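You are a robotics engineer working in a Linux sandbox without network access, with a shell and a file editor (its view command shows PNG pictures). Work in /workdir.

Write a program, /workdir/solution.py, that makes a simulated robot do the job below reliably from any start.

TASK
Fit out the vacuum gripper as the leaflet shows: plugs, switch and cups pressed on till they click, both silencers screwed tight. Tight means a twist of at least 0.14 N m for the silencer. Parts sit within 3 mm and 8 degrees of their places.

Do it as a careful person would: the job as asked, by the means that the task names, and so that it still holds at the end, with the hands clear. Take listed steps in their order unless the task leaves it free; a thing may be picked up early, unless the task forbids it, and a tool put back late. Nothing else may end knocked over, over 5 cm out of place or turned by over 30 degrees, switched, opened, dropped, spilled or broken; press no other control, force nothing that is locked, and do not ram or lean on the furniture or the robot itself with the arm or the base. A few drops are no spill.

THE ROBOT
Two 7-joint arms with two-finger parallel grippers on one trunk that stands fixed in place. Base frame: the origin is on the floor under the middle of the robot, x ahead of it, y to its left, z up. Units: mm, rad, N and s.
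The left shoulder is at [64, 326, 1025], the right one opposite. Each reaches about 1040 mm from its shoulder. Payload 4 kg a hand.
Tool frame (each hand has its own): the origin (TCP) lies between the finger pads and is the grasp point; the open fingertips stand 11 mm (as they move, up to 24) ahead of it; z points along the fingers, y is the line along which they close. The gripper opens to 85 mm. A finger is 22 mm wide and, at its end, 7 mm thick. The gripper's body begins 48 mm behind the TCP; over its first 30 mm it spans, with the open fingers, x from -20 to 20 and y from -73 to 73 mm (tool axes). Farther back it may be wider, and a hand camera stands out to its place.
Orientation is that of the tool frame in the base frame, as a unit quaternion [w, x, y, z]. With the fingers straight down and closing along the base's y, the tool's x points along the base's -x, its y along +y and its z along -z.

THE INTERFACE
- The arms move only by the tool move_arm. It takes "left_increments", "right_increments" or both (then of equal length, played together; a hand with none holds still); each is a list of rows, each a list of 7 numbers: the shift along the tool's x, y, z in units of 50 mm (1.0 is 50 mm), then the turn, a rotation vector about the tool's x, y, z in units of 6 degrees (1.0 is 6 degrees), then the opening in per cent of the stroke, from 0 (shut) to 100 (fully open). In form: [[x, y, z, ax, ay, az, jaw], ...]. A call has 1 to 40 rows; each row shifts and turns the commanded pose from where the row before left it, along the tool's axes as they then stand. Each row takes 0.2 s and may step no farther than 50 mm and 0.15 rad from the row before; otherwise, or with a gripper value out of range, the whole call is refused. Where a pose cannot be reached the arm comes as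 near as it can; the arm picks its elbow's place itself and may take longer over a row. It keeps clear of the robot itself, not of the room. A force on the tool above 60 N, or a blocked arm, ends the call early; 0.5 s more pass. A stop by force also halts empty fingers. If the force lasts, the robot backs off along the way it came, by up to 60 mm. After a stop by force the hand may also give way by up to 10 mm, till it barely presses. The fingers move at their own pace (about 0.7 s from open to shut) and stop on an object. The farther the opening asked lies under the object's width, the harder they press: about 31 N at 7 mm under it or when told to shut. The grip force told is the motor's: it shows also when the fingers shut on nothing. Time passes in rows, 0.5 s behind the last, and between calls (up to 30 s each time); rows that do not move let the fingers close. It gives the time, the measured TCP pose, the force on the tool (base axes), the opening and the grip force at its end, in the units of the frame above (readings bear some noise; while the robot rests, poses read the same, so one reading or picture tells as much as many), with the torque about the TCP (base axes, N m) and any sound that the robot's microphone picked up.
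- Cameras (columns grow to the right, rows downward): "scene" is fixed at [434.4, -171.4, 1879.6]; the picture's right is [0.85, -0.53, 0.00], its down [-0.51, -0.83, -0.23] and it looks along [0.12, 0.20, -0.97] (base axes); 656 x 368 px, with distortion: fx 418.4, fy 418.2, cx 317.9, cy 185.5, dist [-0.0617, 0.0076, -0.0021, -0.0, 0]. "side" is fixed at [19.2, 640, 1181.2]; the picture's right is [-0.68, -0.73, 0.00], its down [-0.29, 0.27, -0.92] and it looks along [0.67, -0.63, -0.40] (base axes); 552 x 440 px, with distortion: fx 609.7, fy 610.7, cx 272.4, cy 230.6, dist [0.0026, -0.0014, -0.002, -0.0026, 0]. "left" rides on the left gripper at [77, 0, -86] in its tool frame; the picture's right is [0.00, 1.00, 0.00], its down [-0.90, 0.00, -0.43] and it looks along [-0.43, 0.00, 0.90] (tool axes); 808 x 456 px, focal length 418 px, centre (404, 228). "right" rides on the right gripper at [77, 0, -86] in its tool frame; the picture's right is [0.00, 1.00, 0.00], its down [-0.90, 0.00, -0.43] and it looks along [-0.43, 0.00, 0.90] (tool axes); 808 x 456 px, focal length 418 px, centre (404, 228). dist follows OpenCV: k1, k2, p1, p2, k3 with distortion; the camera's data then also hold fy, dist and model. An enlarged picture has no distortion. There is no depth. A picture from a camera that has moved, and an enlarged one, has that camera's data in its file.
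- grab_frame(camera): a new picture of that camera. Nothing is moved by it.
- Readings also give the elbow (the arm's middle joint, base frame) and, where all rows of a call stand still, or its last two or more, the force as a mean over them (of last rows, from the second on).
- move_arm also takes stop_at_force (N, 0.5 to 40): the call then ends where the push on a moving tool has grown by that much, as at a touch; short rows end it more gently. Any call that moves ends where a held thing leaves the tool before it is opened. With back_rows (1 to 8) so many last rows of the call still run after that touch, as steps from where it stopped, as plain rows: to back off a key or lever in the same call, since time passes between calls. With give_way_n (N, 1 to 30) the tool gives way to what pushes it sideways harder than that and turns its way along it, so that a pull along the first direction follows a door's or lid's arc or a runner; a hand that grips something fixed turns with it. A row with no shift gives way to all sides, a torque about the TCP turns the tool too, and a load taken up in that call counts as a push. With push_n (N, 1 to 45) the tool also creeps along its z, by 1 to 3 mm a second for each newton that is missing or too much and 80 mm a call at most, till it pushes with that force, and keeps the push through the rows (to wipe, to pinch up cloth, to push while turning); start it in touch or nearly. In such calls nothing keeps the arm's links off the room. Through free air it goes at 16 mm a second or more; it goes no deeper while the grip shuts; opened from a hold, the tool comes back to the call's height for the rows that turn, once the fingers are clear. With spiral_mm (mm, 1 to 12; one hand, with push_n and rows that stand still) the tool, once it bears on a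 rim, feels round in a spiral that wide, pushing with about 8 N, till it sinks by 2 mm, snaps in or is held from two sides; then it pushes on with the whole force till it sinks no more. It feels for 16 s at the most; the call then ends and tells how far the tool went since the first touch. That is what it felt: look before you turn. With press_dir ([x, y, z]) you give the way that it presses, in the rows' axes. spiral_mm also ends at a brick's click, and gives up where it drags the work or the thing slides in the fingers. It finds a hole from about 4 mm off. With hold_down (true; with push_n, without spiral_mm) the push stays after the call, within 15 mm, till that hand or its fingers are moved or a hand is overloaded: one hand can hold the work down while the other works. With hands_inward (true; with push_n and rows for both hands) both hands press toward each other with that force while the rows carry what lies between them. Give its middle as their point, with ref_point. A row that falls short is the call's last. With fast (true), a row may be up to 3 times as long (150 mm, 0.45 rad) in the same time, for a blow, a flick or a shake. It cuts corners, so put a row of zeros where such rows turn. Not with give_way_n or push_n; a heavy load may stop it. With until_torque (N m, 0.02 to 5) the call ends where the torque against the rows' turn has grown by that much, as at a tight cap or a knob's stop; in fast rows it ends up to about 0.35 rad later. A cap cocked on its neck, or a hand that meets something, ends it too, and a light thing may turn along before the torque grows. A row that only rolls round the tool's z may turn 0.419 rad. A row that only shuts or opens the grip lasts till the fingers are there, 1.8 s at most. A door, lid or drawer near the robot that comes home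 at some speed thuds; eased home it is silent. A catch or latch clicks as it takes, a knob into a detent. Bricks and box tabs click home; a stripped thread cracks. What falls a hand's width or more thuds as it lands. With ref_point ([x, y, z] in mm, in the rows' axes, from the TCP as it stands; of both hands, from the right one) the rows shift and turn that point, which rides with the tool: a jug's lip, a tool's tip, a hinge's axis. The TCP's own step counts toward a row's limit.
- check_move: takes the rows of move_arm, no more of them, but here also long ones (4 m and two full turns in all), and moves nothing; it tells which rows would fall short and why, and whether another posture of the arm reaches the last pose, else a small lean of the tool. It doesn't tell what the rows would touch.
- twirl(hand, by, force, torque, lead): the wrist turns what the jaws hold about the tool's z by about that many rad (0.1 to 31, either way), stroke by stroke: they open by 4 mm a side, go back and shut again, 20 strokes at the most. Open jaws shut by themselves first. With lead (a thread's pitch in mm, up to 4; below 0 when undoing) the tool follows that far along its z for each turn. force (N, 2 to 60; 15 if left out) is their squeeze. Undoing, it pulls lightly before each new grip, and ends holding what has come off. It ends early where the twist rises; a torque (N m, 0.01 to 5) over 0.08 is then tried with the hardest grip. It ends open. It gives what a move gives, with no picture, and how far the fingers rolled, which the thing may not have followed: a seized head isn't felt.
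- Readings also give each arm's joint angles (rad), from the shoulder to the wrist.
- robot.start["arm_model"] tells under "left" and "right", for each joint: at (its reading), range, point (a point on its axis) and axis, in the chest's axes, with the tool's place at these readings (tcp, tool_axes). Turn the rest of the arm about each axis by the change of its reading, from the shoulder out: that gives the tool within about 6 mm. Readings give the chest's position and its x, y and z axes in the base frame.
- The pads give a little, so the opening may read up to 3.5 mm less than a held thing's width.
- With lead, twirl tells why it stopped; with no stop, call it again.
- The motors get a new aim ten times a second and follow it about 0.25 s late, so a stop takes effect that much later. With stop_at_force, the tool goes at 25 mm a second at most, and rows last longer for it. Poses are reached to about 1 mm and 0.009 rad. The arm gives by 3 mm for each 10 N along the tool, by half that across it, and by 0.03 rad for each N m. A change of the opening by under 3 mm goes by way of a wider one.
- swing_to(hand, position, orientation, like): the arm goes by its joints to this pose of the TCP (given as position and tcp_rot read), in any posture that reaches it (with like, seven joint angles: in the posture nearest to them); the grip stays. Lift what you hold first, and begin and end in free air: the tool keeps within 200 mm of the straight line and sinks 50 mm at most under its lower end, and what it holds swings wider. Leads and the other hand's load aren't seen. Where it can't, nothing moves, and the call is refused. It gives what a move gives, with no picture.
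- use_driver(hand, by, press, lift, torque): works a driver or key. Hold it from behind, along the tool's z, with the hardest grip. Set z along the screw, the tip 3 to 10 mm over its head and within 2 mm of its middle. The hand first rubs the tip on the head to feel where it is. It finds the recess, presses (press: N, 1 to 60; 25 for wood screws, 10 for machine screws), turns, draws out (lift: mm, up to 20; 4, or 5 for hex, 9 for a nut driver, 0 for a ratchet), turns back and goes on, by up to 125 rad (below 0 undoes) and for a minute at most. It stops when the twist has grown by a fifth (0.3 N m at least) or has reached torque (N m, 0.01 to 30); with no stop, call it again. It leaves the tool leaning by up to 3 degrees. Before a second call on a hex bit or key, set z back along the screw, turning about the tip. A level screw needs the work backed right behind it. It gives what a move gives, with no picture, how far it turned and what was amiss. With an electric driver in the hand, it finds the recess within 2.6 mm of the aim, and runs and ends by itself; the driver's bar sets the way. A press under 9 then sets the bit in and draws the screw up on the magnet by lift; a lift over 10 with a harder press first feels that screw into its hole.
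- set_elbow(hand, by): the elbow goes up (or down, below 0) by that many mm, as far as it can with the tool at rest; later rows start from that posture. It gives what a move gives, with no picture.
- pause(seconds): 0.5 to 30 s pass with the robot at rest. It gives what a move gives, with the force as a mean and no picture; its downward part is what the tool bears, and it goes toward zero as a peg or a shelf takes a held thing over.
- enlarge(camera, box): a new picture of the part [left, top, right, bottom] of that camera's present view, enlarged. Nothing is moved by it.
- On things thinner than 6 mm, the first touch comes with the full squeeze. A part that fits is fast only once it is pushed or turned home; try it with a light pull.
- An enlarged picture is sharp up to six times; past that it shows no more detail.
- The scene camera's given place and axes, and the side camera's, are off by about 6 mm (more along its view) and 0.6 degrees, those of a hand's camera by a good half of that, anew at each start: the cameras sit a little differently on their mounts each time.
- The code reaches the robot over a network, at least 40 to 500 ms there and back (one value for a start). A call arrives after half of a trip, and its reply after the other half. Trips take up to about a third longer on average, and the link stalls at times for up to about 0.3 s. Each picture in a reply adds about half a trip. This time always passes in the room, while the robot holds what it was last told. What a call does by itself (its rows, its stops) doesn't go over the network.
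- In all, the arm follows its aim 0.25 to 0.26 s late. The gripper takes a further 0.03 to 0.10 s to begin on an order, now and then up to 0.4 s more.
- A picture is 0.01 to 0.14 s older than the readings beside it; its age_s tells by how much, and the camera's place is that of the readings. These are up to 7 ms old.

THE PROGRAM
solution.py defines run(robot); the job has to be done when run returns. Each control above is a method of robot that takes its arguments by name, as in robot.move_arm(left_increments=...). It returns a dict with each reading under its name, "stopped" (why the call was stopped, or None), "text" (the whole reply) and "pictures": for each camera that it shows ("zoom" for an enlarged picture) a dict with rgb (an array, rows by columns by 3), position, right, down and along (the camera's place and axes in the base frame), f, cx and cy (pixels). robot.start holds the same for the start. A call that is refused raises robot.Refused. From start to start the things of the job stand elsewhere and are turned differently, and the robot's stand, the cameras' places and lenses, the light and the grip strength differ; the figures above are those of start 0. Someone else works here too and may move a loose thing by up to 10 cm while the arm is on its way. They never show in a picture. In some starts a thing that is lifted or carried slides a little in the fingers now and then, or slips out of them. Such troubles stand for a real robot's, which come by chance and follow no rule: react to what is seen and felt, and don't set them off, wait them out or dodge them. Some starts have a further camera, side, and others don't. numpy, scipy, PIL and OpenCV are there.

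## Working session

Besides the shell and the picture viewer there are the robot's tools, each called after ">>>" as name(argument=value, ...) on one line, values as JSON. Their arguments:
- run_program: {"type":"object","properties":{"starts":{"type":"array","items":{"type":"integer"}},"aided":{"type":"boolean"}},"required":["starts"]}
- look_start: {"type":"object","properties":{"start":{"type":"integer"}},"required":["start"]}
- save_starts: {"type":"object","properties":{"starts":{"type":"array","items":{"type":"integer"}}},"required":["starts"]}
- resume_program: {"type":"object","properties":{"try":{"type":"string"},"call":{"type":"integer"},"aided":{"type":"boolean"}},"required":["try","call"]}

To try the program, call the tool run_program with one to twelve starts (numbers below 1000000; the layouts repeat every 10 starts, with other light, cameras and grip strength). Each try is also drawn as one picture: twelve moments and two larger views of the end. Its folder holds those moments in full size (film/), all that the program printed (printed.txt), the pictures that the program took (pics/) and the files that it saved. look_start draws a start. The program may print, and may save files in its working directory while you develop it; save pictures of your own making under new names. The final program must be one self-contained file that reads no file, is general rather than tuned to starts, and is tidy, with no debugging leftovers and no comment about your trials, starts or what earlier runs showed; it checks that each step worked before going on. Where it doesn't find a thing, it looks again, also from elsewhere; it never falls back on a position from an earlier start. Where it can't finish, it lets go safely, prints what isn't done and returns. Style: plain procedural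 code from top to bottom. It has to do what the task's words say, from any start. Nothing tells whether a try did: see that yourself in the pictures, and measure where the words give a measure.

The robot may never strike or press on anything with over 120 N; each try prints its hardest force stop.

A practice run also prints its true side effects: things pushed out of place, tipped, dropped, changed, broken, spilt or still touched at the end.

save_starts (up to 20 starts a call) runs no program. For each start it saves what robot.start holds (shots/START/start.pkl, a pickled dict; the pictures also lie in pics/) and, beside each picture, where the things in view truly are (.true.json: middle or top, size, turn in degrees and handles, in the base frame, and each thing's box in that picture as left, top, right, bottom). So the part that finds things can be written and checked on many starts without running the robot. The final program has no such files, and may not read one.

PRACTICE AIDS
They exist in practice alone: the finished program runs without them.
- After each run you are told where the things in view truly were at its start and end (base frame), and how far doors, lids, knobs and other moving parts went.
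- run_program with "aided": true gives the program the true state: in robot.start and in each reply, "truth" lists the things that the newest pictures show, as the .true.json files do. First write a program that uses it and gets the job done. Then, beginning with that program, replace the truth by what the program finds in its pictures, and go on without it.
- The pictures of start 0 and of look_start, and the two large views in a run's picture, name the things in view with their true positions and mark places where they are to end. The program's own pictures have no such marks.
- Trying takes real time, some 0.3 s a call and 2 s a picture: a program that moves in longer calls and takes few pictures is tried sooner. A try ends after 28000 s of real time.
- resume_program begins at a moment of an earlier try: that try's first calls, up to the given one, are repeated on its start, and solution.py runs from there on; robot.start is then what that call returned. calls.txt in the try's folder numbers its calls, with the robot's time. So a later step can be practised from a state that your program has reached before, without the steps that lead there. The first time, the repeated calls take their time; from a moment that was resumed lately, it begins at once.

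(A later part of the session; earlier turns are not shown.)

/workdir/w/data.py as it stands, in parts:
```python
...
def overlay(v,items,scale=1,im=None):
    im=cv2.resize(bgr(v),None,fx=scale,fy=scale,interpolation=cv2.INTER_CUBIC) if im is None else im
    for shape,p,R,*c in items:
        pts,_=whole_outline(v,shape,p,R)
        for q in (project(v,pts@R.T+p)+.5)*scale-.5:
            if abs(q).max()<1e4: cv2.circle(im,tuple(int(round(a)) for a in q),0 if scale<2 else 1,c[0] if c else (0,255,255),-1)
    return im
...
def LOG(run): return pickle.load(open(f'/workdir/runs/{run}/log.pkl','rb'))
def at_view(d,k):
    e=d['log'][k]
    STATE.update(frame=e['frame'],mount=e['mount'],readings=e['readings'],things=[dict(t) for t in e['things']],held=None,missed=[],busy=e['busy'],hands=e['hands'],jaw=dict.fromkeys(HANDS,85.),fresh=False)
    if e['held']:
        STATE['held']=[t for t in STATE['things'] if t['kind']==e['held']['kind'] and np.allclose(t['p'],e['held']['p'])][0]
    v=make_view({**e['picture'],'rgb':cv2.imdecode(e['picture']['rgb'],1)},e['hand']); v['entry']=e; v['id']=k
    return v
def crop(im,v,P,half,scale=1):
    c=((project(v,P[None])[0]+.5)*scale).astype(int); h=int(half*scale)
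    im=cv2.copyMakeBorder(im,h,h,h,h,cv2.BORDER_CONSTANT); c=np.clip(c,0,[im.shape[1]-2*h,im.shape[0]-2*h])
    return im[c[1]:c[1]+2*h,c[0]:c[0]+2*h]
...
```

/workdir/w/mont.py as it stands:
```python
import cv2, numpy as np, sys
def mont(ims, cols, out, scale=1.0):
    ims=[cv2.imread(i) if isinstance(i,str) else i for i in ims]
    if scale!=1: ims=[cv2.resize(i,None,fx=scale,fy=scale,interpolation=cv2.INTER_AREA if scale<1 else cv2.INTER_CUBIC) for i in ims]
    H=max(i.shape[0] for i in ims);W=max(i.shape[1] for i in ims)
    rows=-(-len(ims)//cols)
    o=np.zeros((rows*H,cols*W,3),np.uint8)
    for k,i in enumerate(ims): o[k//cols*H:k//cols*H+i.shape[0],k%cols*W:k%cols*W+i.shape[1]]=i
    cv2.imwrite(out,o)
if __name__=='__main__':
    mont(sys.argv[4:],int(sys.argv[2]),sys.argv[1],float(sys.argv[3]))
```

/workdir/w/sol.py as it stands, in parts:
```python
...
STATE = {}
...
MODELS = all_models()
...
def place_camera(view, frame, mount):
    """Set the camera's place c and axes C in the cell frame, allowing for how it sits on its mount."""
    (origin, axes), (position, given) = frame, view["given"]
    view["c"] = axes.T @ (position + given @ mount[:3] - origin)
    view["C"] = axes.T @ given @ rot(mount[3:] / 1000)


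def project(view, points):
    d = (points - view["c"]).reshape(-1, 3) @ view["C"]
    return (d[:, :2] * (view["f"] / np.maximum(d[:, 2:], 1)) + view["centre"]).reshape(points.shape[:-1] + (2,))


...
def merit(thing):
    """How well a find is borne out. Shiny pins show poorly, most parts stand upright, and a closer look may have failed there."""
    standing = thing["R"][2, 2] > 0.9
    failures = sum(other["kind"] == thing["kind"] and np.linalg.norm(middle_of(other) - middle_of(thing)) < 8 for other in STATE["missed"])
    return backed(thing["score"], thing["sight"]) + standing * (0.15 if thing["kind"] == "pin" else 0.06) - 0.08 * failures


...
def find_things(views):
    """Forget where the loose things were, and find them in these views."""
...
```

```bash
cd /workdir; sed -n 205,217p runs/019_start101/trace.txt | cut -c1-260; sed -n 387,422p runs/019_start101/trace.txt | cut -c1-220
```

```text
  #202 t636.4 mo r [-218.4 -184.9   26.1] y150 l-0 op 24.2 g0  F [ 0.1 -0.1 -0.9] T [-0.02 -0.05  0.02]  
  #203 t639.7 mo r [-217.7 -185.2   -6. ] y150 l-0 op 24.2 g0  F [-0.5 -0.6  0.7] T [0.   0.01 0.01] {'stop_at_force': 8} 
  #204 t641.7 mo r [-217.9 -185.2   -5.7] y150 l-0 op 12.0 g27  F [-0.2 -0.4 -0.7] T [-0.01  0.03 -0.02]  
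  #205 t645.4 mo r [-217.6 -185.1  127.9] y150 l-0 op 11.8 g26  F [-0.3 -0.6 -1.3] T [-0.01  0.01 -0.02]  
  #206 t648.2 sw r [-103.1   -0.1  128.8] y120 l0 op 11.8 g27  dq [-0.   -0.    0.01  0.   -0.   -0.01  0.01]  
  #207 t652.1 mo r [-103.5   -1.8   70.5] y120 l0 op 11.8 g27  F [-0.2  0.8 -0.9] T [-0.01  0.04  0.  ] {'stop_at_force': 5} 
  view 43 call 209
>> hold score 0.40  before TRUE-EST [ -0.9   1.1 -11.3] tilt 2 d [ 8.7  0.1 -2. ] turn [ 0.  18.3  0. ] TRUE-EST [ -0.3  -0.2 -12.1] tilt 2
  #210 t658.5 mo r [-102.8   -0.1  130.1] y120 l0 op 11.8 g27  F [ 0.6  0.3 -0.9] T [ 0.01 -0.02  0.02]  
  #211 t661.8 sw r [ 59.3 121.3 130. ] y93 l-12 op 0.0 g22  dq [ 0.19 -0.15 -0.01  0.28  0.03 -0.24  0.05]  {'stopped': 'stopped (right hand): the held thing left the tool', 'stopped (right hand)': 'the held thing left the tool; the commanded pose is now the m
>> TRAVEL FAILED
>> FORGET pin
  #212 t663.8 mo r [ 54.4 120.1 130.5] y93 l-12 op 40.3 g0  F [0.  0.4 0.9] T [-0.01 -0.02 -0.02]  
>> PLAN call 405 pin [-104.    0.    0.] ('pin', array([-100.,   68.,   -0.]), 'right', (0, 0), array([-4. ,  0. , 44.5]), 'c1.6', 'seat')
  #406 t1396.8 mo r [-154.4 -178.4  128.7] y96 l28 op 23.8 g0  F [ 1.1 -0.6 -0.3] T [-0.01  0.01 -0.05]  
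  #407 t1401.8 sw r [-100.1   72.1  129.1] y90 l0 op 23.8 g0  dq [-0.01  0.   -0.02  0.    0.02 -0.   -0.01]  
  view 92 call 409
>> found True pin [-100.3   64.6   -0. ] score 0.63 sight 0.92 TRUE-EST [ -6.1 -58.7  16.2] tilt 0
  #410 t1409.0 mo r [-100.9   68.3   76.7] y90 l0 op 23.8 g0  F [-0.6 -0.4  0.2] T [-0.01 -0.01 -0.01] {'stop_at_force': 8} 
  view 93 call 412
>> found True pin [-100.    58.2   -0. ] score 0.61 sight 0.91 TRUE-EST [ -6.4 -52.3  16.2] tilt 0
  #413 t1414.1 mo r [-100.6   63.1   76.5] y90 l0 op 23.8 g0  F [-0.1  0.1  0.6] T [-0.01 -0.01  0.  ]  
  #414 t1415.9 mo r [-99.4  61.5  75.2] y90 l-0 op 23.8 g0  F [0.1 0.3 0.2] T [ 0.01  0.04 -0.02]  
  #415 t1417.6 mo r [-100.4   61.9   76.2] y90 l0 op 23.8 g0  F [-0.3  0.3  0.6] T [ 0.01 -0.02  0.01]  
  #416 t1420.7 mo r [-99.8  62.4  44.7] y90 l0 op 23.8 g0  F [-0.6 -0.7  0.4] T [ 0.01  0.01 -0.01] {'stop_at_force': 8} 
  #417 t1422.6 mo r [-100.5   62.5   44.7] y90 l0 op 12.0 g26  F [-2.8  0.4  0.3] T [-0.07 -0.23 -0.08]  
  #418 t1425.9 mo r [-100.6   62.9   44.7] y89 l-2 op 12.0 g27  F [-1.6  1.6 -0.7] T [ 0.39  0.39 -0.12]  {'stopped': 'row 7 (right hand): the arm was blocked (hand on something outside)'}
  #419 t1428.4 sw r [-100.6   62.7   44.9] y89 l-1 op 12.0 g26  dq [ 0.01  0.19  0.01  0.02 -0.   -0.02  0.  ]  {'stopped': 'stopped (right hand): the arm was blocked (hand on something outside)', 'stopped (right hand)':
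  #420 t1430.9 sw r [-100.6   62.3   45.1] y89 l-0 op 12.0 g27  dq [ 0.02  0.19  0.03  0.02 -0.02 -0.03  0.01]  {'stopped': 'stopped (right hand): the arm was blocked (hand on something outside)', 'stopped (right hand)':
>> TRAVEL FAILED
  #421 t1433.4 sw r [-100.4   62.2   45.6] y89 l0 op 12.0 g27  dq [ 0.02  0.19  0.04  0.02 -0.03 -0.02  0.02]  {'stopped': 'stopped (right hand): the arm was blocked (hand on something outside)', 'stopped (right hand)': 
  #422 t1435.9 sw r [-100.4   61.9   45.7] y89 l1 op 12.0 g26  dq [ 0.01  0.19  0.02  0.02 -0.01 -0.02  0.01]  {'stopped': 'stopped (right hand): the arm was blocked (hand on something outside)', 'stopped (right hand)': 
>> TRAVEL FAILED
  #423 t1438.3 sw r [-100.5   61.5   45.9] y89 l2 op 12.0 g27  dq [ 0.02  0.19  0.04  0.02 -0.02 -0.02  0.02]  {'stopped': 'stopped (right hand): the arm was blocked (hand on something outside)', 'stopped (right hand)': 
  #424 t1440.8 sw r [-100.3   61.    45.8] y90 l3 op 12.0 g26  dq [ 0.02  0.19  0.03  0.02 -0.02 -0.02  0.02]  {'stopped': 'stopped (right hand): the arm was blocked (hand on something outside)', 'stopped (right hand)': 
>> TRAVEL FAILED
  #425 t1443.2 sw r [-100.2   60.8   45.9] y90 l4 op 12.0 g27  dq [ 0.02  0.19  0.04  0.02 -0.03 -0.02  0.03]  {'stopped': 'stopped (right hand): the arm was blocked (hand on something outside)', 'stopped (right hand)': 
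  #426 t1445.7 sw r [-100.3   60.6   46.1] y90 l4 op 12.0 g26  dq [ 0.02  0.19  0.03  0.01 -0.02 -0.02  0.01]  {'stopped': 'stopped (right hand): the arm was blocked (hand on something outside)', 'stopped (right hand)': 
>> TRAVEL FAILED
  #427 t1448.1 sw r [-100.3   60.2   46.4] y90 l5 op 12.0 g27  dq [ 0.03  0.19  0.04  0.02 -0.03 -0.02  0.02]  {'stopped': 'stopped (right hand): the arm was blocked (hand on something outside)', 'stopped (right hand)': 
  #428 t1450.5 sw r [-100.3   60.    46.6] y90 l6 op 12.0 g27  dq [ 0.02  0.19  0.03  0.01 -0.02 -0.02  0.02]  {'stopped': 'stopped (right hand): the arm was blocked (hand on something outside)', 'stopped (right hand)': 
>> TRAVEL FAILED
  #429 t1452.3 mo r [-100.3   60.    46.5] y90 l5 op 12.0 g27  F [ 2.  -4.  -0.4] T [-0.11 -0.28 -0.05]  
  #430 t1454.0 mo r [-100.3   60.    46.6] y90 l6 op 12.0 g27  F [ 1.8 -2.5 -1.5] T [-0.08 -0.16  0.14]  
  #431 t1455.7 mo r [-100.3   60.    46.6] y90 l6 op 12.0 g27  F [-1.7  1.3  0.5] T [ 0.04  0.1  -0.07]  
  #432 t1457.4 mo r [-99.3  58.5  46.7] y90 l5 op 25.6 g0  F [ 0.6 -0.6 -0.5] T [ 0.01  0.01 -0.04]  
  #433 t1459.6 mo r [-97.7  58.5 114.6] y90 l5 op 25.6 g0  F [-0.4  0.8 -0.4] T [-0.01 -0.04  0.03]  
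>> FORGET pin
  #434 t1469.4 sw r [-261.  -119.1  236.4] y-96 l16 op 25.6 g0  dq [-0.02  0.   -0.04 -0.    0.03 -0.   -0.02]  
```

```bash
cd /workdir; sed -n 111,123p runs/019_start109/trace.txt | cut -c1-240; echo; sed -n 372,388p runs/019_start100/trace.txt | cut -c1-240; echo; sed -n 801,814p runs/019_start100/trace.txt | cut -c1-240; echo; sed -n 99,152p runs/019_start100/trace.txt | cut -c1-200
```

```text
>> PLAN call 117 plug [-45.  -2.   2.] ('plug', array([221.,  62., -42.]), 'right', (0, -45), array([10.8,  0. , 37.3]), 'c7.3', 'STAGE [-220. -160.  -50.]')
  #118 t443.5 mo r [ 51.5 -43.9 127.9] y105 l0 op 28.3 g0  F [ 0.4 -0.6  0. ] T [ 0.01  0.02 -0.05]  
  #119 t451.8 sw r [255.5  64.5 112.2] y-174 l46 op 28.3 g0  dq [-0.02  0.   -0.04 -0.    0.03 -0.01 -0.01]  
  view 30 call 121
>> found True plug [221.   61.7 -41.7] score 0.78 sight 1.00 TRUE-EST [ 0.1  0.2 -0.1] tilt 90
  #122 t462.7 mo r [257.8  63.2  -4.7] y-175 l46 op 28.3 g0  F [-0.4  0.  -0.3] T [-0.01 -0.01 -0.01] {'stop_at_force': 8} 
  view 31 call 124
>> found True plug [220.9  61.7 -41.5] score 0.81 sight 1.00 TRUE-EST [ 0.2  0.3 -0.1] tilt 90
  #125 t468.6 mo r [255.3  65.2  -3.7] y-175 l47 op 28.3 g0  F [-0.2 -0.2 -0.5] T [ 0.05 -0.01 -0.01]  
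  #126 t471.7 mo r [252.9  66.  -22.8] y-175 l47 op 28.3 g0  F [ 0.2 -0.1 -0.5] T [-0.02  0.01  0.  ] {'stop_at_force': 8} 
  #127 t475.2 mo r [254.8  65.6 112.2] y-175 l46 op 28.3 g0  F [0.6 0.1 0. ] T [-0.01 -0.01  0.01]  
>> PICK FAILED
  #128 t487.9 sw r [-260.7 -182.7  225. ] y96 l36 op 28.3 g0  dq [ 0.02 -0.    0.02 -0.   -0.01 -0.    0.01]  

>> PLAN call 345 cartridge [15. 48.  0.] ('cartridge', array([-303., -132.,  -50.]), 'left', (0, 20), array([-16.7,   0. ,  55.2]), 'c3.0', 'seat')
  #346 t1003.8 mo l [-48.2  49.1 143. ] y60 l20 op 26.6 g0  F [ 0.2 -0.7  0.5] T [-0.01 -0.   -0.01]  
  #347 t1008.5 sw l [-304.6 -135.   143. ] y60 l20 op 26.6 g0  dq [-0.02 -0.   -0.02  0.    0.01 -0.   -0.01]  
  view 50 call 349
>> found True cartridge [-303.1 -132.5  -50. ] score 0.62 sight 1.00 TRUE-EST [-0.7 -0.5  0.6] tilt 0
  #350 t1019.2 mo l [-303.7 -136.6   32.5] y60 l20 op 26.6 g0  F [0.6 0.  0. ] T [-0.01  0.02  0.02] {'stop_at_force': 8} 
  view 51 call 352
>> found True cartridge [-302.9 -132.3  -50. ] score 0.74 sight 1.00 TRUE-EST [-0.9 -0.6  0.6] tilt 0
  #353 t1025.4 mo l [-304.4 -134.2   34.8] y60 l20 op 26.6 g0  F [ 0.1  0.  -0.4] T [-0.02  0.01 -0.04]  
  #354 t1027.3 mo l [-305.2 -135.1   35. ] y60 l20 op 26.6 g0  F [-0.6 -0.3  0.6] T [0.03 0.03 0.02]  
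  #355 t1030.5 mo l [-306.  -135.6    8.1] y60 l20 op 26.6 g0  F [-0.   0.1  0. ] T [-0.    0.03  0.  ] {'stop_at_force': 8} 
  #356 t1032.7 mo l [-306.  -135.5    8.4] y60 l20 op 13.7 g42  F [-1.  -1.  -0.2] T [-0.01  0.03  0.01]  
  #357 t1036.2 mo l [-307.3 -134.1  143.5] y60 l20 op 0.0 g29  F [ 1.2 -0.1 -0.4] T [0. 0. 0.]  {'heard': 'thud'}
>> FORGET cartridge
  #358 t1038.5 mo l [-307.3 -134.1  143.4] y60 l20 op 40.4 g0  F [-0.1  0.4  0.5] T [ 0.06 -0.03 -0.01]  
>> PICK FAILED
  #359 t1045.7 sw l [-260.6 -182.   225.4] y96 l36 op 40.4 g0  dq [ 0.04 -0.    0.06  0.   -0.03 -0.01  0.04]  

>> PLAN call 720 sleeve [-100.   52.    0.] ('sleeve', array([-120., -160.,  -50.]), 'left', (0, 10), array([ 0.4,  0. , 32.9]), 'c1.3', 'seat')
  #721 t2072.8 mo l [-124.4 -164.6  115.3] y64 l6 op 33.3 g0  F [ 0.7 -0.3 -0.2] T [0.   0.   0.02]  
  #722 t2074.7 mo l [-122.2 -164.4  116.9] y64 l10 op 33.3 g0  F [-0.3 -1.3 -0.9] T [0.04 0.01 0.03]  
  view 84 call 724
>> found True sleeve [-120.1 -160.6  -50. ] score 0.68 sight 1.00 TRUE-EST [-0.7 -1.3  0.6] tilt 0
  #725 t2084.7 mo l [-119.7 -165.6    6.8] y64 l10 op 33.3 g0  F [-0.1  0.4 -0.4] T [0.01 0.   0.  ] {'stop_at_force': 8} 
  view 85 call 727
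>> found True sleeve [-119.5 -160.3  -50. ] score 0.48 sight 1.00 TRUE-EST [-1.3 -1.5  0.6] tilt 0
  #728 t2090.4 mo l [-123.2 -166.6   12.6] y64 l10 op 33.3 g0  F [-0.2 -0.2 -0.6] T [0. 0. 0.]  
  #729 t2092.3 mo l [-122.6 -165.3   11.3] y64 l10 op 33.3 g0  F [ 0.7  0.3 -0.6] T [ 0.05  0.04 -0.01]  
  #730 t2095.7 mo l [-124.9 -165.4  -15.8] y64 l10 op 33.3 g0  F [ 0.3 -0.2 -0.6] T [ 0.01  0.01 -0.01] {'stop_at_force': 8} 
  #731 t2099.2 mo l [-120.7 -164.5  118.1] y64 l10 op 33.3 g0  F [ 0.5 -0.6  0.3] T [ 0.02  0.01 -0.03]  
>> PICK FAILED
  #732 t2103.9 sw l [-260.9 -182.8  225.8] y96 l36 op 33.3 g0  dq [ 0.03 -0.    0.04  0.   -0.02 -0.    0.02]  

>> PLAN call 94 plug [-45.  -2.   2.] ('plug', array([  20., -161.,  -50.]), 'right', (0, 10), array([-3.6,  0. , 43.1]), 'c2.0', 'seat')
  #95 t299.9 mo r [  10.1 -162.5  121.8] y-166 l-38 op 28.0 g0  F [ 1.1 -0.3 -0.6] T [ 0.04 -0.    0.  ]  
  #96 t304.3 sw r [  22.  -164.3  128.1] y119 l10 op 28.0 g0  dq [ 0.    0.    0.01 -0.   -0.01  0.    0.01]  
  view 22 call 98
>> found True plug [  19.2 -160.   -50. ] score 0.88 sight 1.00 TRUE-EST [-0.3 -0.2 -0.3] tilt 0
  #99 t315.0 mo r [  21.5 -164.3   10.2] y119 l10 op 28.0 g0  F [ 0.8 -0.7 -0.8] T [ 0.01 -0.    0.05] {'stop_at_force': 8} 
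  view 23 call 101
>> found True plug [  19.3 -160.2  -50. ] score 0.78 sight 1.00 TRUE-EST [-0.3  0.1 -0.3] tilt 0
  #102 t321.6 mo r [  21.9 -164.4   -6.7] y119 l10 op 28.0 g0  F [ 0.1  0.3 -0.1] T [-0.   -0.01  0.02] {'stop_at_force': 8} 
  #103 t323.7 mo r [  21.9 -164.3   -6.4] y119 l10 op 16.2 g42  F [ 1.4 -0.5  0.2] T [-0.01 -0.01  0.01]  
  #104 t327.2 mo r [  20.7 -163.4  128.2] y119 l10 op 16.2 g42  F [ 0.5  0.3 -0.6] T [ 0.05  0.03 -0.01]  
  #105 t331.6 sw r [-42.4  -6.  128.7] y120 l10 op 16.2 g42  dq [ 0.    0.    0.01 -0.   -0.01  0.    0.  ]  
  #106 t335.7 mo r [-42.3  -7.4  69. ] y120 l10 op 16.2 g42  F [-0.3 -0.2  0.8] T [-0.01 -0.01 -0.01] {'stop_at_force': 5} 
  view 24 call 108
>> hold score 0.62  before TRUE-EST [-0.2  0.2 -0.7] tilt 1 d [-0.9  0.3  0. ] turn [ 0.  -1.7  0. ] TRUE-EST [-0.7  0.3 -0.6] tilt 1
>> shift [ 0.19 -0.07] met 0.65
  #109 t342.6 mo r [-43.   -7.9  60.4] y120 l11 op 16.2 g42  F [-0.2 -0.4 -0.7] T [ 0.01 -0.02 -0.01] {'stop_at_force': 5} 
  #110 t344.6 mo r [-41.8  -6.6  60.6] y120 l11 op 16.2 g42  F [ 0.4 -0.1 -0.2] T [-0.03  0.03  0.01]  
  #111 t346.6 mo r [-42.8  -6.6  60.7] y120 l12 op 16.2 g42  F [-0.3 -0.2  0.1] T [ 0.01 -0.03  0.02]  
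  #112 t348.5 mo r [-42.8  -6.7  60.5] y120 l12 op 16.2 g42  F [ 0.4 -0.5 -0.1] T [-0.04 -0.01  0.01]  
  #113 t352.3 mo r [-42.8  -7.2  46.9] y120 l12 op 16.2 g42  F [ 0.3 -2.9  0.4] T [-0.08  0.03  0.  ] {'stop_at_force': 4} 
  #114 t354.2 mo r [-42.5  -7.5  46.5] y120 l12 op 16.2 g42  F [-1.5 -1.7  1.6] T [0.   0.06 0.02]  
  #115 t356.4 mo r [-42.7  -7.2  45.6] y120 l12 op 16.2 g42  F [-1.2 -1.1  3. ] T [-0.08  0.08 -0.01]  
  #116 t358.3 mo r [-42.7  -7.2  45.6] y120 l12 op 16.2 g42  F [-0.8 -0.6  6. ] T [-0.08  0.11  0.01]  
  #117 t360.4 mo r [-42.7  -7.2  45.6] y120 l12 op 16.2 g42  F [-0.6  0.   5.6] T [-0.03  0.08  0.06]  
  #118 t362.3 mo r [-42.7  -7.1  45.6] y120 l12 op 16.2 g42  F [ 1.2 -2.4  8.6] T [-0.13  0.09  0.06]  
  #119 t364.3 mo r [-42.6  -7.1  45.6] y120 l12 op 16.2 g42  F [-0.  -4.6  8.9] T [-0.13  0.13  0.05]  
  #120 t366.2 mo r [-42.5  -7.   45.6] y120 l12 op 16.2 g42  F [-0.6 -1.9  8.8] T [-0.1   0.15 -0.05]  
  #121 t368.1 mo r [-42.6  -6.9  45.6] y120 l12 op 16.2 g42  F [ 1.2 -2.7 11.7] T [-0.1   0.09 -0.01]  
  #122 t370.0 mo r [-42.6  -7.   45.5] y120 l12 op 16.2 g42  F [ 0.9 -3.4 12.1] T [-0.08  0.14  0.  ]  
  #123 t371.9 mo r [-42.6  -6.9  45.5] y120 l12 op 16.2 g42  F [ 0.7 -4.9 14.6] T [-0.06  0.07  0.04]  
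  #124 t373.8 mo r [-42.5  -7.1  45.5] y120 l12 op 16.2 g42  F [ 0.5 -4.1 14.7] T [-0.06  0.06 -0.01]  
  #125 t376.1 mo r [-42.5  -7.1  45.5] y120 l12 op 16.2 g42  F [ 1.6 -3.8 15. ] T [-0.06  0.1   0.02]  
  #126 t378.1 mo r [-42.5  -7.1  45.4] y120 l12 op 16.2 g42  F [ 1.7 -6.  18.9] T [-0.03  0.07  0.04]  
  #127 t380.1 mo r [-42.5  -7.2  45.4] y120 l12 op 16.2 g42  F [ 1.3 -6.  19.7] T [-0.06  0.01 -0.01]  
  #128 t382.0 mo r [-42.5  -7.3  45.3] y120 l13 op 16.2 g42  F [ 0.9 -3.9 20.4] T [0.06 0.01 0.02]  
  #129 t383.9 mo r [-42.5  -7.3  45.3] y120 l13 op 16.2 g41  F [ 2.2 -1.9 20.8] T [ 0.04 -0.02  0.01]  
  #130 t385.8 mo r [-42.4  -7.3  45.3] y120 l13 op 16.2 g42  F [ 0.8 -3.3 20.6] T [ 0.09 -0.02  0.01]  
  #131 t387.6 mo r [-42.4  -7.3  45.3] y120 l13 op 16.2 g42  F [ 1.  -3.6 21.3] T [ 0.05 -0.01  0.02]  
  #132 t389.5 mo r [-42.4  -7.3  45.2] y120 l13 op 16.2 g41  F [ 1.7 -3.4 23.5] T [ 0.01  0.01 -0.02]  
  #133 t391.4 mo r [-42.4  -7.3  45.2] y120 l13 op 16.2 g42  F [ 2.8 -4.3 25.1] T [0.02 0.02 0.02]  
>> home False depth 12 off [ 0.  -0.5 -0.4] []
  #134 t393.4 mo r [-42.4  -7.3  45.2] y120 l13 op 16.2 g42  F [-3.3 -0.6 17.5] T [ 0.11  0.1  -0.04]  
  #135 t395.3 mo r [-42.4  -7.3  45.2] y120 l13 op 16.2 g42  F [-3.5  3.5 11.1] T [0.19 0.09 0.03]  
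  #136 t397.9 mo r [-42.5  -7.2  45.3] y120 l13 op 16.2 g41  F [-3.2  3.5  7.6] T [ 0.16  0.04 -0.01]  
  #137 t399.9 mo r [-42.6  -7.1  45.3] y120 l12 op 16.2 g42  F [-1.   1.6  6.6] T [ 0.1   0.04 -0.02]  
  #138 t402.9 mo r [-42.6  -7.   45.3] y120 l12 op 16.2 g42  F [-2.6  0.4  1.7] T [-0.01  0.08  0.01] {'stop_at_force': 10} {'stopped': 'row 7 (right hand): TOUCH'}
  #139 t404.9 mo r [-42.6  -7.   45.3] y120 l12 op 16.2 g42  F [-0.6  0.8 -2.1] T [-0.02  0.04  0.03]  
  #140 t406.8 mo r [-42.7  -7.1  46.4] y120 l12 op 28.5 g0  F [-0.1 -0.1  1.8] T [ 0.02 -0.01 -0.01]  
  #141 t409.3 mo r [-42.5  -6.1  76.9] y120 l12 op 28.5 g0  F [-0.4 -0.7  0. ] T [ 0.01  0.02 -0.03]  
  view 25 call 143
>> shift [0.18 0.05] met 0.67
>> rise 0.5 score 0.81 TRUE-EST [-0.8 -0.  -0.3] tilt 0
  #144 t415.5 mo r [-43.1  -7.8 128. ] y120 l10 op 28.5 g0  F [0.1 0.4 0.1] T [-0.01  0.   -0.01]  
```

```bash
cd /workdir; sed -n 202,316p runs/019_start109/trace.txt | cut -c1-200
```

```text
>> PLAN call 212 switch [-12. -46.   0.] ('switch', array([ 349., -116.,  -50.]), 'right', (2, -20), array([ 9.2,  0. , 37.2]), 'c2.3', 'seat')
  #213 t801.0 mo r [-45.4  -0.3 128.7] y120 l-0 op 40.6 g0  F [ 0.1 -0.4 -1.3] T [ 0.04 -0.01  0.  ]  
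  #214 t804.8 sw r [314.1 -76.1 123.3] y131 l-20 op 40.6 g0  dq [ 0.01  0.    0.02 -0.   -0.01  0.    0.01]  
  view 52 call 216
>> found True switch [ 348.9 -116.3  -50. ] score 0.76 sight 1.00 
  #217 t815.8 mo r [ 340.2 -105.3   15.1] y131 l-20 op 40.6 g0  F [ 0.4 -0.4  0.3] T [ 0.01 -0.02 -0.01] {'stop_at_force': 8} 
  view 53 call 219
>> found True switch [ 349.8 -116.9  -50. ] score 0.67 sight 1.00 
  #220 t822.0 mo r [ 340.7 -106.    17.9] y132 l-20 op 40.6 g0  F [ 0.9 -0.6  0.3] T [ 0.04 -0.    0.03]  
  #221 t825.5 mo r [ 346.4 -114.8  -10.3] y132 l-20 op 40.6 g0  F [-0.1  0.1  0. ] T [-0.03  0.   -0.01] {'stop_at_force': 8} 
  #222 t827.5 mo r [ 346.4 -114.7  -10. ] y132 l-20 op 27.8 g35  F [ 0.9 -1.2  0.8] T [-0.01  0.02  0.05]  
  #223 t831.4 mo r [313.2 -79.  126.2] y132 l-20 op 27.8 g35  F [-0.3  0.3 -0.1] T [-0.03 -0.01 -0.02]  
  #224 t834.9 sw r [-15.9 -45.9 124.9] y-180 l-20 op 27.8 g35  dq [-0.    0.    0.   -0.   -0.    0.    0.01]  
  #225 t839.1 mo r [-14.7 -43.6  63.1] y-180 l-20 op 27.8 g35  F [-0.1  0.1 -0.5] T [ 0.01 -0.   -0.04] {'stop_at_force': 5} 
  view 54 call 227
>> hold score 0.54  before  d [14.9 -0.   3.2] turn [ 0.  31.8  0. ] 
  #228 t846.5 mo r [-17.1 -48.3 125.9] y-180 l-20 op 27.8 g35  F [ 0.1  0.3 -0.5] T [-0.01 -0.02  0.  ]  
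  #229 t849.9 sw r [-29.7 -46.1 130.9] y180 l-52 op 27.8 g35  dq [ 0.01  0.    0.02 -0.   -0.01 -0.    0.01]  
  #230 t854.3 mo r [-29.9 -46.3  70. ] y180 l-52 op 27.8 g35  F [ 0.1 -0.5 -0.2] T [-0.   -0.01 -0.01] {'stop_at_force': 5} 
  view 55 call 232
>> hold score 0.54  before  d [-0.8 -0.  -0.7] turn [ 0.  0. -0.] 
>> shift [ 0.25 -0.02] met 0.73
  #233 t861.4 mo r [-29.7 -46.4  59.6] y180 l-52 op 27.8 g35  F [0.  0.4 0. ] T [ 0.03 -0.01 -0.03] {'stop_at_force': 5} 
  #234 t863.4 mo r [-29.7 -46.4  59.8] y180 l-52 op 27.8 g35  F [-0.2 -0.1  0.8] T [-0.01  0.04 -0.01]  
  #235 t865.5 mo r [-29.1 -45.6  58.8] y180 l-52 op 27.8 g35  F [ 0.7  0.6 -0.4] T [-0.01  0.01 -0.03]  
  #236 t867.4 mo r [-29.7 -45.   59.9] y180 l-51 op 27.8 g34  F [ 0.1 -0.3  0. ] T [ 0.    0.06 -0.01]  
  #237 t869.4 mo r [-28.9 -45.7  59.8] y-180 l-52 op 27.8 g35  F [-0.7  0.3 -0.6] T [0.   0.01 0.01]  
  #238 t872.6 mo r [-29.9 -45.7  51.4] y-180 l-52 op 27.8 g35  F [-0.2  0.8 -0.1] T [ 0.04  0.01 -0.02] {'stop_at_force': 4} {'stopped': 'row 8 (right hand): TOUCH'}
  #239 t874.5 mo r [-28.7 -46.1  51.9] y-180 l-52 op 27.8 g35  F [-0.1  0.4  2.1] T [-0.04 -0.04 -0.03]  
  #240 t876.5 mo r [-29.1 -46.2  51.7] y180 l-52 op 27.8 g35  F [-1.8  0.4  3.9] T [ 0.01 -0.03  0.01]  
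  #241 t878.4 mo r [-29.3 -46.2  51.5] y180 l-52 op 27.8 g34  F [-1.8  1.   6.7] T [ 0.03 -0.   -0.03]  
  #242 t880.5 mo r [-30.  -46.   51.2] y180 l-52 op 27.8 g35  F [-1.9  1.2  8.1] T [ 0.01 -0.04  0.02]  
  #243 t882.5 mo r [-31.  -46.   50.7] y180 l-52 op 27.8 g34  F [-1.1  0.8  9.4] T [-0.   -0.04 -0.01]  
  #244 t884.5 mo r [-31.6 -45.7  50.3] y-180 l-52 op 27.8 g35  F [-2.2 -0.6 11.5] T [-0.05 -0.12 -0.01]  
  #245 t886.4 mo r [-32.4 -45.8  49.6] y180 l-52 op 27.8 g34  F [-3.5  0.  10.1] T [-0.04 -0.01  0.02]  
  #246 t888.4 mo r [-33.7 -45.9  48.8] y-180 l-52 op 27.8 g35  F [-2.9  1.3 11.9] T [ 0.01 -0.03 -0.03]  
  #247 t890.3 mo r [-34.2 -45.9  48.4] y-180 l-51 op 27.8 g35  F [-3.9  0.4 14.3] T [ 0.01 -0.04 -0.02]  
  #248 t892.3 mo r [-34.7 -46.1  47.7] y-180 l-51 op 27.8 g35  F [-4.5  0.4 13.2] T [-0.01 -0.04 -0.01]  
  #249 t894.3 mo r [-34.7 -45.9  46.7] y-180 l-51 op 27.8 g34  F [-4.4  0.3 14.8] T [0.01 0.03 0.  ]  
  #250 t896.2 mo r [-34.7 -45.7  46.5] y-180 l-52 op 27.8 g35  F [-2.3 -2.5 17.1] T [-0.06 -0.04 -0.05]  
  #251 t898.5 mo r [-34.7 -45.7  46.4] y-180 l-52 op 27.8 g35  F [-3.5 -3.  18.4] T [-0.11 -0.01  0.01]  
  #252 t900.7 mo r [-34.7 -45.7  46.3] y180 l-52 op 27.8 g35  F [-2.7 -4.  20. ] T [-0.12 -0.01 -0.02]  
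  #253 t902.6 mo r [-34.8 -45.8  46.2] y180 l-52 op 27.8 g34  F [-1.4 -3.  24.4] T [-0.08 -0.11 -0.01]  
  #254 t904.5 mo r [-34.9 -45.7  46.1] y180 l-52 op 27.8 g35  F [-2.  -4.7 25.6] T [-0.12 -0.15 -0.06]  
  #255 t906.5 mo r [-34.8 -46.   46. ] y180 l-52 op 27.8 g35  F [-2.5 -1.2 26.5] T [-0.06 -0.15 -0.02]  
  #256 t908.5 mo r [-34.8 -46.   46. ] y180 l-52 op 27.8 g35  F [-2.8 -3.  29.3] T [-0.08 -0.11 -0.05]  
  #257 t910.5 mo r [-34.8 -46.   45.9] y180 l-52 op 27.8 g35  F [-1.6 -2.3 31.2] T [-0.08 -0.16 -0.01]  
>> home False depth 12 off [-5.4 -0.   1.4] []
  #258 t912.5 mo r [-34.7 -45.9  46.1] y-180 l-52 op 27.8 g35  F [-1.3  1.1 15.4] T [ 0.02 -0.01 -0.05]  
  #259 t914.4 mo r [-34.7 -46.   46.5] y-180 l-51 op 27.8 g35  F [-2.   2.4  7.9] T [0.04 0.03 0.04]  
  #260 t916.3 mo r [-34.9 -45.9  46.9] y-180 l-51 op 27.8 g35  F [-2.5  2.3  2.9] T [0.09 0.08 0.1 ]  
  #261 t918.3 mo r [-34.9 -45.7  47. ] y-180 l-52 op 27.8 g35  F [-2.3  1.3  3. ] T [0.03 0.06 0.01]  
  #262 t922.7 mo r [-28.2 -46.   68.9] y-180 l-52 op 27.8 g35  F [-0.2  0.2 -1. ] T [-0.02 -0.02  0.01] {'stop_at_force': 10} 
  view 56 call 264
>> hold score 0.04 {'height_known': True} before  d [0. 0. 0.] turn [0. 0. 0.] 
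>> shift [ 0.61 -0.3 ] met 0.63
  #265 t930.0 mo r [-29.1 -46.3  51.4] y180 l-52 op 27.8 g35  F [-0.4  0.2  5. ] T [-0.05 -0.06  0.02] {'stop_at_force': 5} 
  #266 t931.9 mo r [-30.1 -46.   50.7] y180 l-52 op 27.8 g35  F [-1.3 -1.6  7.8] T [-0.04 -0.03 -0.01]  
  #267 t933.9 mo r [-30.4 -46.   50.5] y-179 l-51 op 27.8 g35  F [-2.5 -0.7  9.2] T [ 0.    0.   -0.04]  
  #268 t935.9 mo r [-30.8 -45.8  50.3] y-180 l-51 op 27.8 g35  F [-5.  -0.8 10.5] T [0.02 0.01 0.01]  
  #269 t937.8 mo r [-30.8 -45.8  50.2] y180 l-51 op 27.8 g35  F [-6.4  0.1 12.2] T [ 0.03  0.04 -0.01]  
  #270 t940.2 mo r [-31.3 -45.9  50.2] y180 l-51 op 27.8 g35  F [-1.  -0.1 -0.3] T [ 0.    0.01 -0.02] {'stop_at_force': 4} {'stopped': 'row 3 (right hand): TOUCH'}
  #271 t942.1 mo r [-31.6 -45.6  49.8] y180 l-51 op 27.8 g35  F [-1.6 -0.5  3.6] T [-0.02  0.01 -0.02]  
  #272 t944.1 mo r [-32.  -45.6  49.5] y180 l-51 op 27.8 g34  F [-1.8 -1.4  5.7] T [-0.07 -0.03 -0.05]  
  #273 t946.2 mo r [-32.4 -46.   49.3] y-180 l-51 op 27.8 g35  F [-2.2 -0.5  5.2] T [-0.01 -0.01 -0.03]  
  #274 t948.2 mo r [-32.8 -46.   48.9] y-180 l-51 op 27.8 g35  F [-2.2 -1.1  6.5] T [0.01 0.02 0.  ]  
  #275 t950.2 mo r [-33.7 -46.   48.4] y-180 l-51 op 27.8 g35  F [-2.1 -1.6  9.2] T [-0.06 -0.03 -0.01]  
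  #276 t952.2 mo r [-34.  -46.   48.2] y-180 l-51 op 27.8 g34  F [-3.6 -0.4  4.1] T [0.01 0.08 0.  ]  
  #277 t954.2 mo r [-34.  -46.   48.2] y-180 l-51 op 27.8 g35  F [-2.4  0.7  0.1] T [-0.01  0.12  0.  ]  
  #278 t956.1 mo r [-33.9 -46.   48.4] y180 l-51 op 27.8 g34  F [-1.7 -0.4  0.7] T [0.   0.1  0.02]  
  #279 t974.2 mo r [-34.7 -45.8  46.6] y179 l-52 op 27.8 g35  F [-11.1  10.3   6.7] T [0.35 0.33 0.1 ] {'push_n': 8, 'spiral_mm': 4} {'the right tool went since the first touch': [0.6, 0.9, -1.6]}
  #280 t976.2 mo r [-34.9 -45.5  46.5] y178 l-52 op 27.8 g35  F [-6.6  6.6  9.7] T [0.21 0.16 0.08]  
>> home False depth 12 off [-5.9  0.7 12.6] []
  #281 t978.2 mo r [-34.9 -45.4  46.5] y178 l-53 op 27.8 g35  F [-6.   5.7  4.7] T [0.21 0.23 0.07]  
  #282 t980.2 mo r [-34.9 -45.4  46.6] y178 l-53 op 27.8 g35  F [-6.6  6.   3. ] T [0.19 0.18 0.06]  
  #283 t982.0 mo r [-35.1 -45.4  46.8] y178 l-53 op 27.8 g35  F [-5.4  5.4  1.4] T [0.14 0.16 0.05]  
  #284 t984.0 mo r [-35.2 -45.2  46.8] y178 l-53 op 27.8 g35  F [-5.2  3.5  1.9] T [0.11 0.11 0.06]  
  #285 t986.5 mo r [-34.9 -45.5  47.6] y179 l-52 op 27.8 g35  F [-2.1  2.3  2.6] T [0.05 0.04 0.04] {'stop_at_force': 10} {'stopped': 'row 5 (right hand): TOUCH'}
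  view 57 call 287
>> hold score 0.00 {'height_known': True} before  d [0. 0. 0.] turn [0. 0. 0.] 
>> shift [ 0.04 -0.09] met 0.91
  #288 t992.7 mo r [-33.2 -45.2  48.7] y180 l-52 op 27.8 g35  F [-7.6  1.   3.4] T [0.05 0.19 0.05] {'stop_at_force': 5} 
  #289 t994.7 mo r [-31.2 -46.3  50.1] y180 l-51 op 27.8 g35  F [-10.    3.2   5.9] T [0.08 0.18 0.02]  
  #290 t996.7 mo r [-28.3 -46.7  51.4] y-180 l-52 op 27.8 g35  F [-8.5  1.7 11.3] T [0.06 0.21 0.03]  
  #291 t998.6 mo r [-27.7 -46.6  51.6] y-180 l-52 op 27.8 g34  F [-6.3  0.5 14.4] T [ 0.04  0.05 -0.02]  
  #292 t1000.5 mo r [-27.6 -46.4  51.7] y180 l-52 op 27.8 g35  F [-4.8 -0.6 18.7] T [-0.01 -0.01 -0.03]  
  #293 t1002.8 mo r [-27.9 -46.6  51.9] y-180 l-52 op 27.8 g35  F [-0.3  0.4  0.4] T [0.04 0.01 0.02] {'stop_at_force': 4} {'stopped': 'row 4 (right hand): TOUCH'}
  #294 t1004.8 mo r [-28.3 -46.4  51.6] y180 l-52 op 27.8 g35  F [-0.9 -0.6  4. ] T [ 0.01 -0.04 -0.01]  
  #295 t1006.7 mo r [-28.6 -46.2  51.5] y180 l-52 op 27.8 g35  F [-1.6  0.1  7.3] T [ 0.01 -0.04  0.  ]  
  #296 t1008.6 mo r [-29.  -46.2  51.3] y180 l-52 op 27.8 g35  F [-2.   0.   7.9] T [-0.   -0.04  0.  ]  
  #297 t1010.6 mo r [-29.9 -46.1  50.9] y180 l-52 op 27.8 g35  F [-2.4 -1.   8.1] T [-0.03 -0.06  0.  ]  
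  #298 t1012.6 mo r [-30.4 -45.9  50.6] y180 l-52 op 27.8 g35  F [-2.5 -1.3 10.7] T [-0.01 -0.06 -0.01]  
>> home False depth 12 off [-0.7  0.1 16.7] []
  #299 t1014.5 mo r [-30.4 -45.7  50.7] y-180 l-52 op 27.8 g35  F [-3.7  1.4  4. ] T [0.05 0.04 0.  ]  
  #300 t1016.5 mo r [-30.2 -46.7  50.9] y-180 l-52 op 27.8 g35  F [-2.1  1.6  2.8] T [0.08 0.05 0.01]  
  #301 t1018.5 mo r [-29.9 -46.7  51. ] y-180 l-52 op 27.8 g35  F [-3.   1.   2.7] T [-0.01  0.08  0.02]  
  #302 t1020.5 mo r [-29.4 -45.7  51.1] y-180 l-52 op 27.8 g34  F [-1.2 -0.4  1.5] T [-0.02  0.05  0.  ]  
  #303 t1023.5 mo r [-29.8 -46.2  62.2] y180 l-52 op 27.8 g35  F [ 0.4 -0.2  0.5] T [ 0.02  0.02 -0.01] {'stop_at_force': 10} 
  view 58 call 305
>> hold score 0.09 {'height_known': True} before  d [0. 0. 0.] turn [0. 0. 0.] 
  #306 t1030.4 mo r [-29.  -46.2 131.5] y180 l-52 op 27.8 g34  F [-0.2 -0.5 -0.7] T [-0.04  0.01 -0.02]  
  #307 t1033.8 sw r [-231.2 -173.8  123.6] y-128 l-52 op 27.8 g36  dq [-0.   -0.    0.    0.    0.   -0.01  0.  ]  
  #308 t1040.2 mo r [-230.8 -173.2   11.6] y-128 l-51 op 27.8 g35  F [-0.3  0.1  0.3] T [0.   0.01 0.01] {'stop_at_force': 5} 
  view 59 call 310
>> hold score 0.39  before  d [3.4 0.1 4.1] turn [-0.  -2.2  0. ] 
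  #311 t1047.9 mo r [-232.  -174.8  120.2] y-128 l-51 op 27.8 g35  F [-0.3  0.3 -1.1] T [-0.02  0.02  0.02]  
  #312 t1050.0 mo r [-229.8 -174.6  126.5] y-128 l-49 op 27.8 g35  F [ 0.4  0.3 -0.3] T [-0.01  0.   -0.01]  
  #313 t1056.3 mo r [-227.7 -173.8   11.5] y-128 l-49 op 27.8 g34  F [ 0.1 -1.3  0.5] T [-0.01 -0.01  0.02] {'stop_at_force': 5} 
  view 60 call 315
>> hold score 0.47  before  d [ 1.   0.1 -0.5] turn [0.  1.7 0. ] 
  #316 t1063.4 mo r [-231. -175.   -5.] y-128 l-51 op 27.8 g35  F [ 0.2  0.4 -1.3] T [0.   0.03 0.  ] {'stop_at_force': 4} 
  #317 t1066.9 mo r [-230.6 -174.1   -9.8] y-128 l-51 op 27.8 g35  F [-0.1  0.5  0.6] T [ 0.01  0.03 -0.02] {'stop_at_force': 2.5} {'stopped': 'row 10 (right hand): TOUCH'}
  #318 t1068.9 mo r [-230.5 -174.1   -9.9] y-128 l-51 op 39.6 g0  F [-0.1  0.7 -0.5] T [ 0.02 -0.01 -0.01]  
  #319 t1072.7 mo r [-230.  -174.2  130.2] y-128 l-50 op 39.6 g0  F [ 0.4 -0.   0.8] T [ 0.03 -0.    0.04]  
>> PLAN call 319 switch [-12. -46.   0.] ('switch', array([-220., -160.,  -50.]), 'right', (2, 0), array([ 0. ,  0. , 38.9]), 'c0.7', 'seat')
```

```bash
cd /workdir; cat w/t4.py; cat > w/m1.py <<'E'
from data import *
import resource
rss=lambda: resource.getrusage(resource.RUSAGE_SELF).ru_maxrss/1024
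print('base',rss())
d=LOG('019_start103'); print('log',rss())
ks=[k for k,e in enumerate(d['log'][:22]) if e['hand']]
vs=[at_view(d,k) for k in ks]
for v in vs: place_camera(v,d['frame'][v['hand']],d['mount'][v['hand']])
STATE.update(frame=d['frame'],things=[],missed=[],held=None)
print('views',len(vs),rss()); t=time.time()
find_things(vs); print(rss(),time.time()-t)
print(' '.join('%s%s%s:%.2f' % (t['kind'][:3], t['p'][:2].round(1), '' if t['R'][2, 2] > .9 else 'L', merit(t)) for t in STATE['things']))
E
cd w; python3 m1.py
```

```text
from data import *
import sys
for i in map(int,sys.argv[1:]):
    d,vs=load11(i); T=truth(d)
    vs=[v for v in vs if v['hand'] and v['entry']['frame'][v['hand']][0].any()]
    use=vs[-6:]+vs[:1]
    t=time.time(); found=find_things(use); print('start',i,'%.1fs'%(time.time()-t))
    line=[]
    for th in STATE['things']:
        m=middle_of(th)
        if th['kind'] not in PARTS: continue
        e=min([np.linalg.norm(u['c']-m) for u in T if u['kind']==th['kind']]+[99])
        if e>2.5 or merit(th)<.62 or th['kind']=='pin': line.append('%s %.2f e%.1f'%(th['kind'][:3],merit(th),e)+(' %s z%s'%(m.round(),th['R'][:,2].round(1)) if e>2.5 else ''))
    print('  ',' | '.join(line))
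    rest=[f for f in found if not clashes(f)]
    print('   missing',{k:missing(k) for k in PARTS if missing(k)},'best rest',[(f['kind'],float(round(merit(f),2)),middle_of(f).round().tolist()) for f in sorted(rest,key=lambda f:-merit(f))[:3]])
    pickle.dump(STATE['things'],open(f'/workdir/w/things{i}.pkl','wb'))
    mont([overlay(v,[(MODELS[t['kind']]['shape'],t['p'],t['R']) for t in STATE['things']]) for v in use[:6]],2,f'/workdir/w/s{i}.png')
base 78.67578125
log 92.92578125
views 21 240.83203125
864.66796875 33.012547731399536
lea[-17.  167.1]:0.96 lef[-234.7  -39.6]:0.91 rig[234.7 -39.7]:0.77 cup[319.8 100.5]:0.91 cup[ 235.4 -166.1]:0.87 cup[-127.8 -131.1]:0.85 cup[ 117.1 -152.5]:0.83 plu[376.9 -57. ]:0.79 swi[190.1  45.8]:0.78 car[-106. -183.]:0.78 car[-182.5 -118.3]:0.77 plu[ 331.1 -149.9]:0.75 sle[-259.2   86.9]:0.88 sle[-260.1 -125.5]:0.83 sle[  47.2 -123.6]:0.78 sil[ 428.3 -148.5]:0.77 sle[ 177.8 -189.7]:0.77 sil[-295.  -174.9]:0.74 pin[-358.3  -78.7]:0.71 pin[ -18.1 -161.9]:0.66
```

```bash
cd /workdir/w; cat > m2.py <<'E'
from data import *
ims=[]
for run,ks in (('110',(61,64,68)),('101',(48,51,55))):
    d=LOG('019_start'+run); print(run,len(d['log']))
    best=[]
    for k,e in enumerate(d['log']):
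        if k<ks[0]-3 or k>ks[2]+4 or not e['hand']: continue
        v=at_view(d,k); px=project(v,np.zeros((1,3)))[0]
        best.append((np.linalg.norm(px-[404,228])+np.linalg.norm(v['c'])/3,k,v))
    for _,k,v in sorted(best,key=lambda b:b[0])[:3]:
        last=d['log'][-1]['things'] if run=='110' else d['log'][62]['things']
        im=overlay(v,[(MODELS[t['kind']]['shape'],t['p'],t['R']) for t in last if t['kind'] in ('switch','pin')],1)
        im=crop(im,v,np.zeros(3),200,1); cv2.putText(im,'%s/%d'%(run,k),(3,14),0,.5,(0,0,255)); ims.append(im)
mont(ims,3,'a.png',1.4)
E
python3 m2.py; grep '>> things' ../runs/019_start110/trace.txt | tail -1;  grep '>> things' ../runs/019_start101/trace.txt | sed -n 2,6p
```

```text
110 72
101 107
>> things 13 views; missing {} lea[-79 212]:0.96 lef[-234  -39]:0.86 rig[243 -39]:0.71 cup[-237 -140]:0.92 cup[ 227 -166]:0.91 cup[381 -23]:0.90 cup[-343 -187]:0.85 car[-303 -131]:0.75 car[-109 -139]:0.70 sle[ 139 -113]:0.91 sle[-363  -89]:0.90 sle[-333  -31]:0.88 sil[-164 -155]:0.85 sil[  84 -117]:0.84 sle[ -45 -204]:0.81 pin[ -43 -127]:0.72 pin[-220  128]:0.68 swi[55 -9]L:0.50
>> things 17 views; missing {} lea[-55 179]:0.99 lef[-235  -39]:0.90 rig[234 -40]:0.78 cup[  85 -210]:0.95 cup[  53 -148]:0.91 cup[ 132 -132]:0.87 plu[252 137]:0.86 cup[-296 -160]:0.85 car[-57 115]:0.82 plu[ 392 -138]:0.81 car[-255   81]:0.80 swi[450  29]:0.75 sle[-381  -81]:0.92 sle[398 -38]:0.92 sle[-168  105]:0.88 sle[ 299 -150]:0.88 sil[-330   68]:0.83 sil[ 162 -218]:0.80 pin[-219 -184]:0.75 pin[ -14 -168]:0.69
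>> things 6 views; missing {} lea[-55 179]:0.99 lef[-235  -39]:0.90 rig[234 -40]:0.78 cup[-296 -160]:0.88 cup[  54 -148]:0.87 cup[ 132 -132]:0.75 car[-255   81]:0.75 car[-57 115]:0.74 cup[  85 -210]:0.63 sle[398 -38]:0.89 sle[-168  106]:0.88 sle[ 299 -150]:0.87 sil[-329   68]:0.79 sle[-381  -81]:0.76 sil[ 161 -219]:0.64 pin[-219 -184]:0.67 pin[234 104]L:0.73
>> things 6 views; missing {} lea[-55 179]:0.99 lef[-235  -39]:0.90 rig[234 -40]:0.78 cup[  53 -148]:0.88 cup[-296 -160]:0.87 car[-255   81]:0.77 cup[ 132 -132]:0.74 car[-58 115]:0.73 cup[  85 -210]:0.66 sle[-168  105]:0.92 sle[398 -38]:0.88 sle[ 299 -151]:0.88 sil[-329   68]:0.78 sle[-381  -81]:0.75 sil[ 161 -219]:0.63 pin[233 104]L:0.71 pin[265 -91]L:0.51
>> things 13 views; missing {} lea[-55 179]:0.99 lef[-235  -39]:0.90 rig[234 -40]:0.78 cup[  53 -148]:0.89 cup[-296 -160]:0.89 cup[ 132 -132]:0.82 car[-57 115]:0.81 car[-255   81]:0.77 cup[  85 -210]:0.66 sle[-168  106]:0.92 sle[398 -38]:0.91 sle[-381  -81]:0.89 sle[ 299 -151]:0.87 sil[-330   68]:0.86 sil[ 162 -218]:0.79 pin[234 105]L:0.66 pin[-50  69]:0.46
>> things 7 views; missing {} lea[-55 179]:0.99 lef[-235  -39]:0.90 rig[234 -40]:0.78 cup[-296 -160]:0.88 cup[  53 -149]:0.84 cup[ 132 -132]:0.83 car[-255   81]:0.79 car[-57 115]:0.76 cup[  85 -210]:0.65 sle[398 -38]:0.94 sle[-168  105]:0.90 sle[ 299 -150]:0.90 sil[-330   68]:0.86 sle[-381  -81]:0.80 sil[ 161 -219]:0.69 pin[233 104]L:0.64 pin[-19 -87]L:0.48
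```

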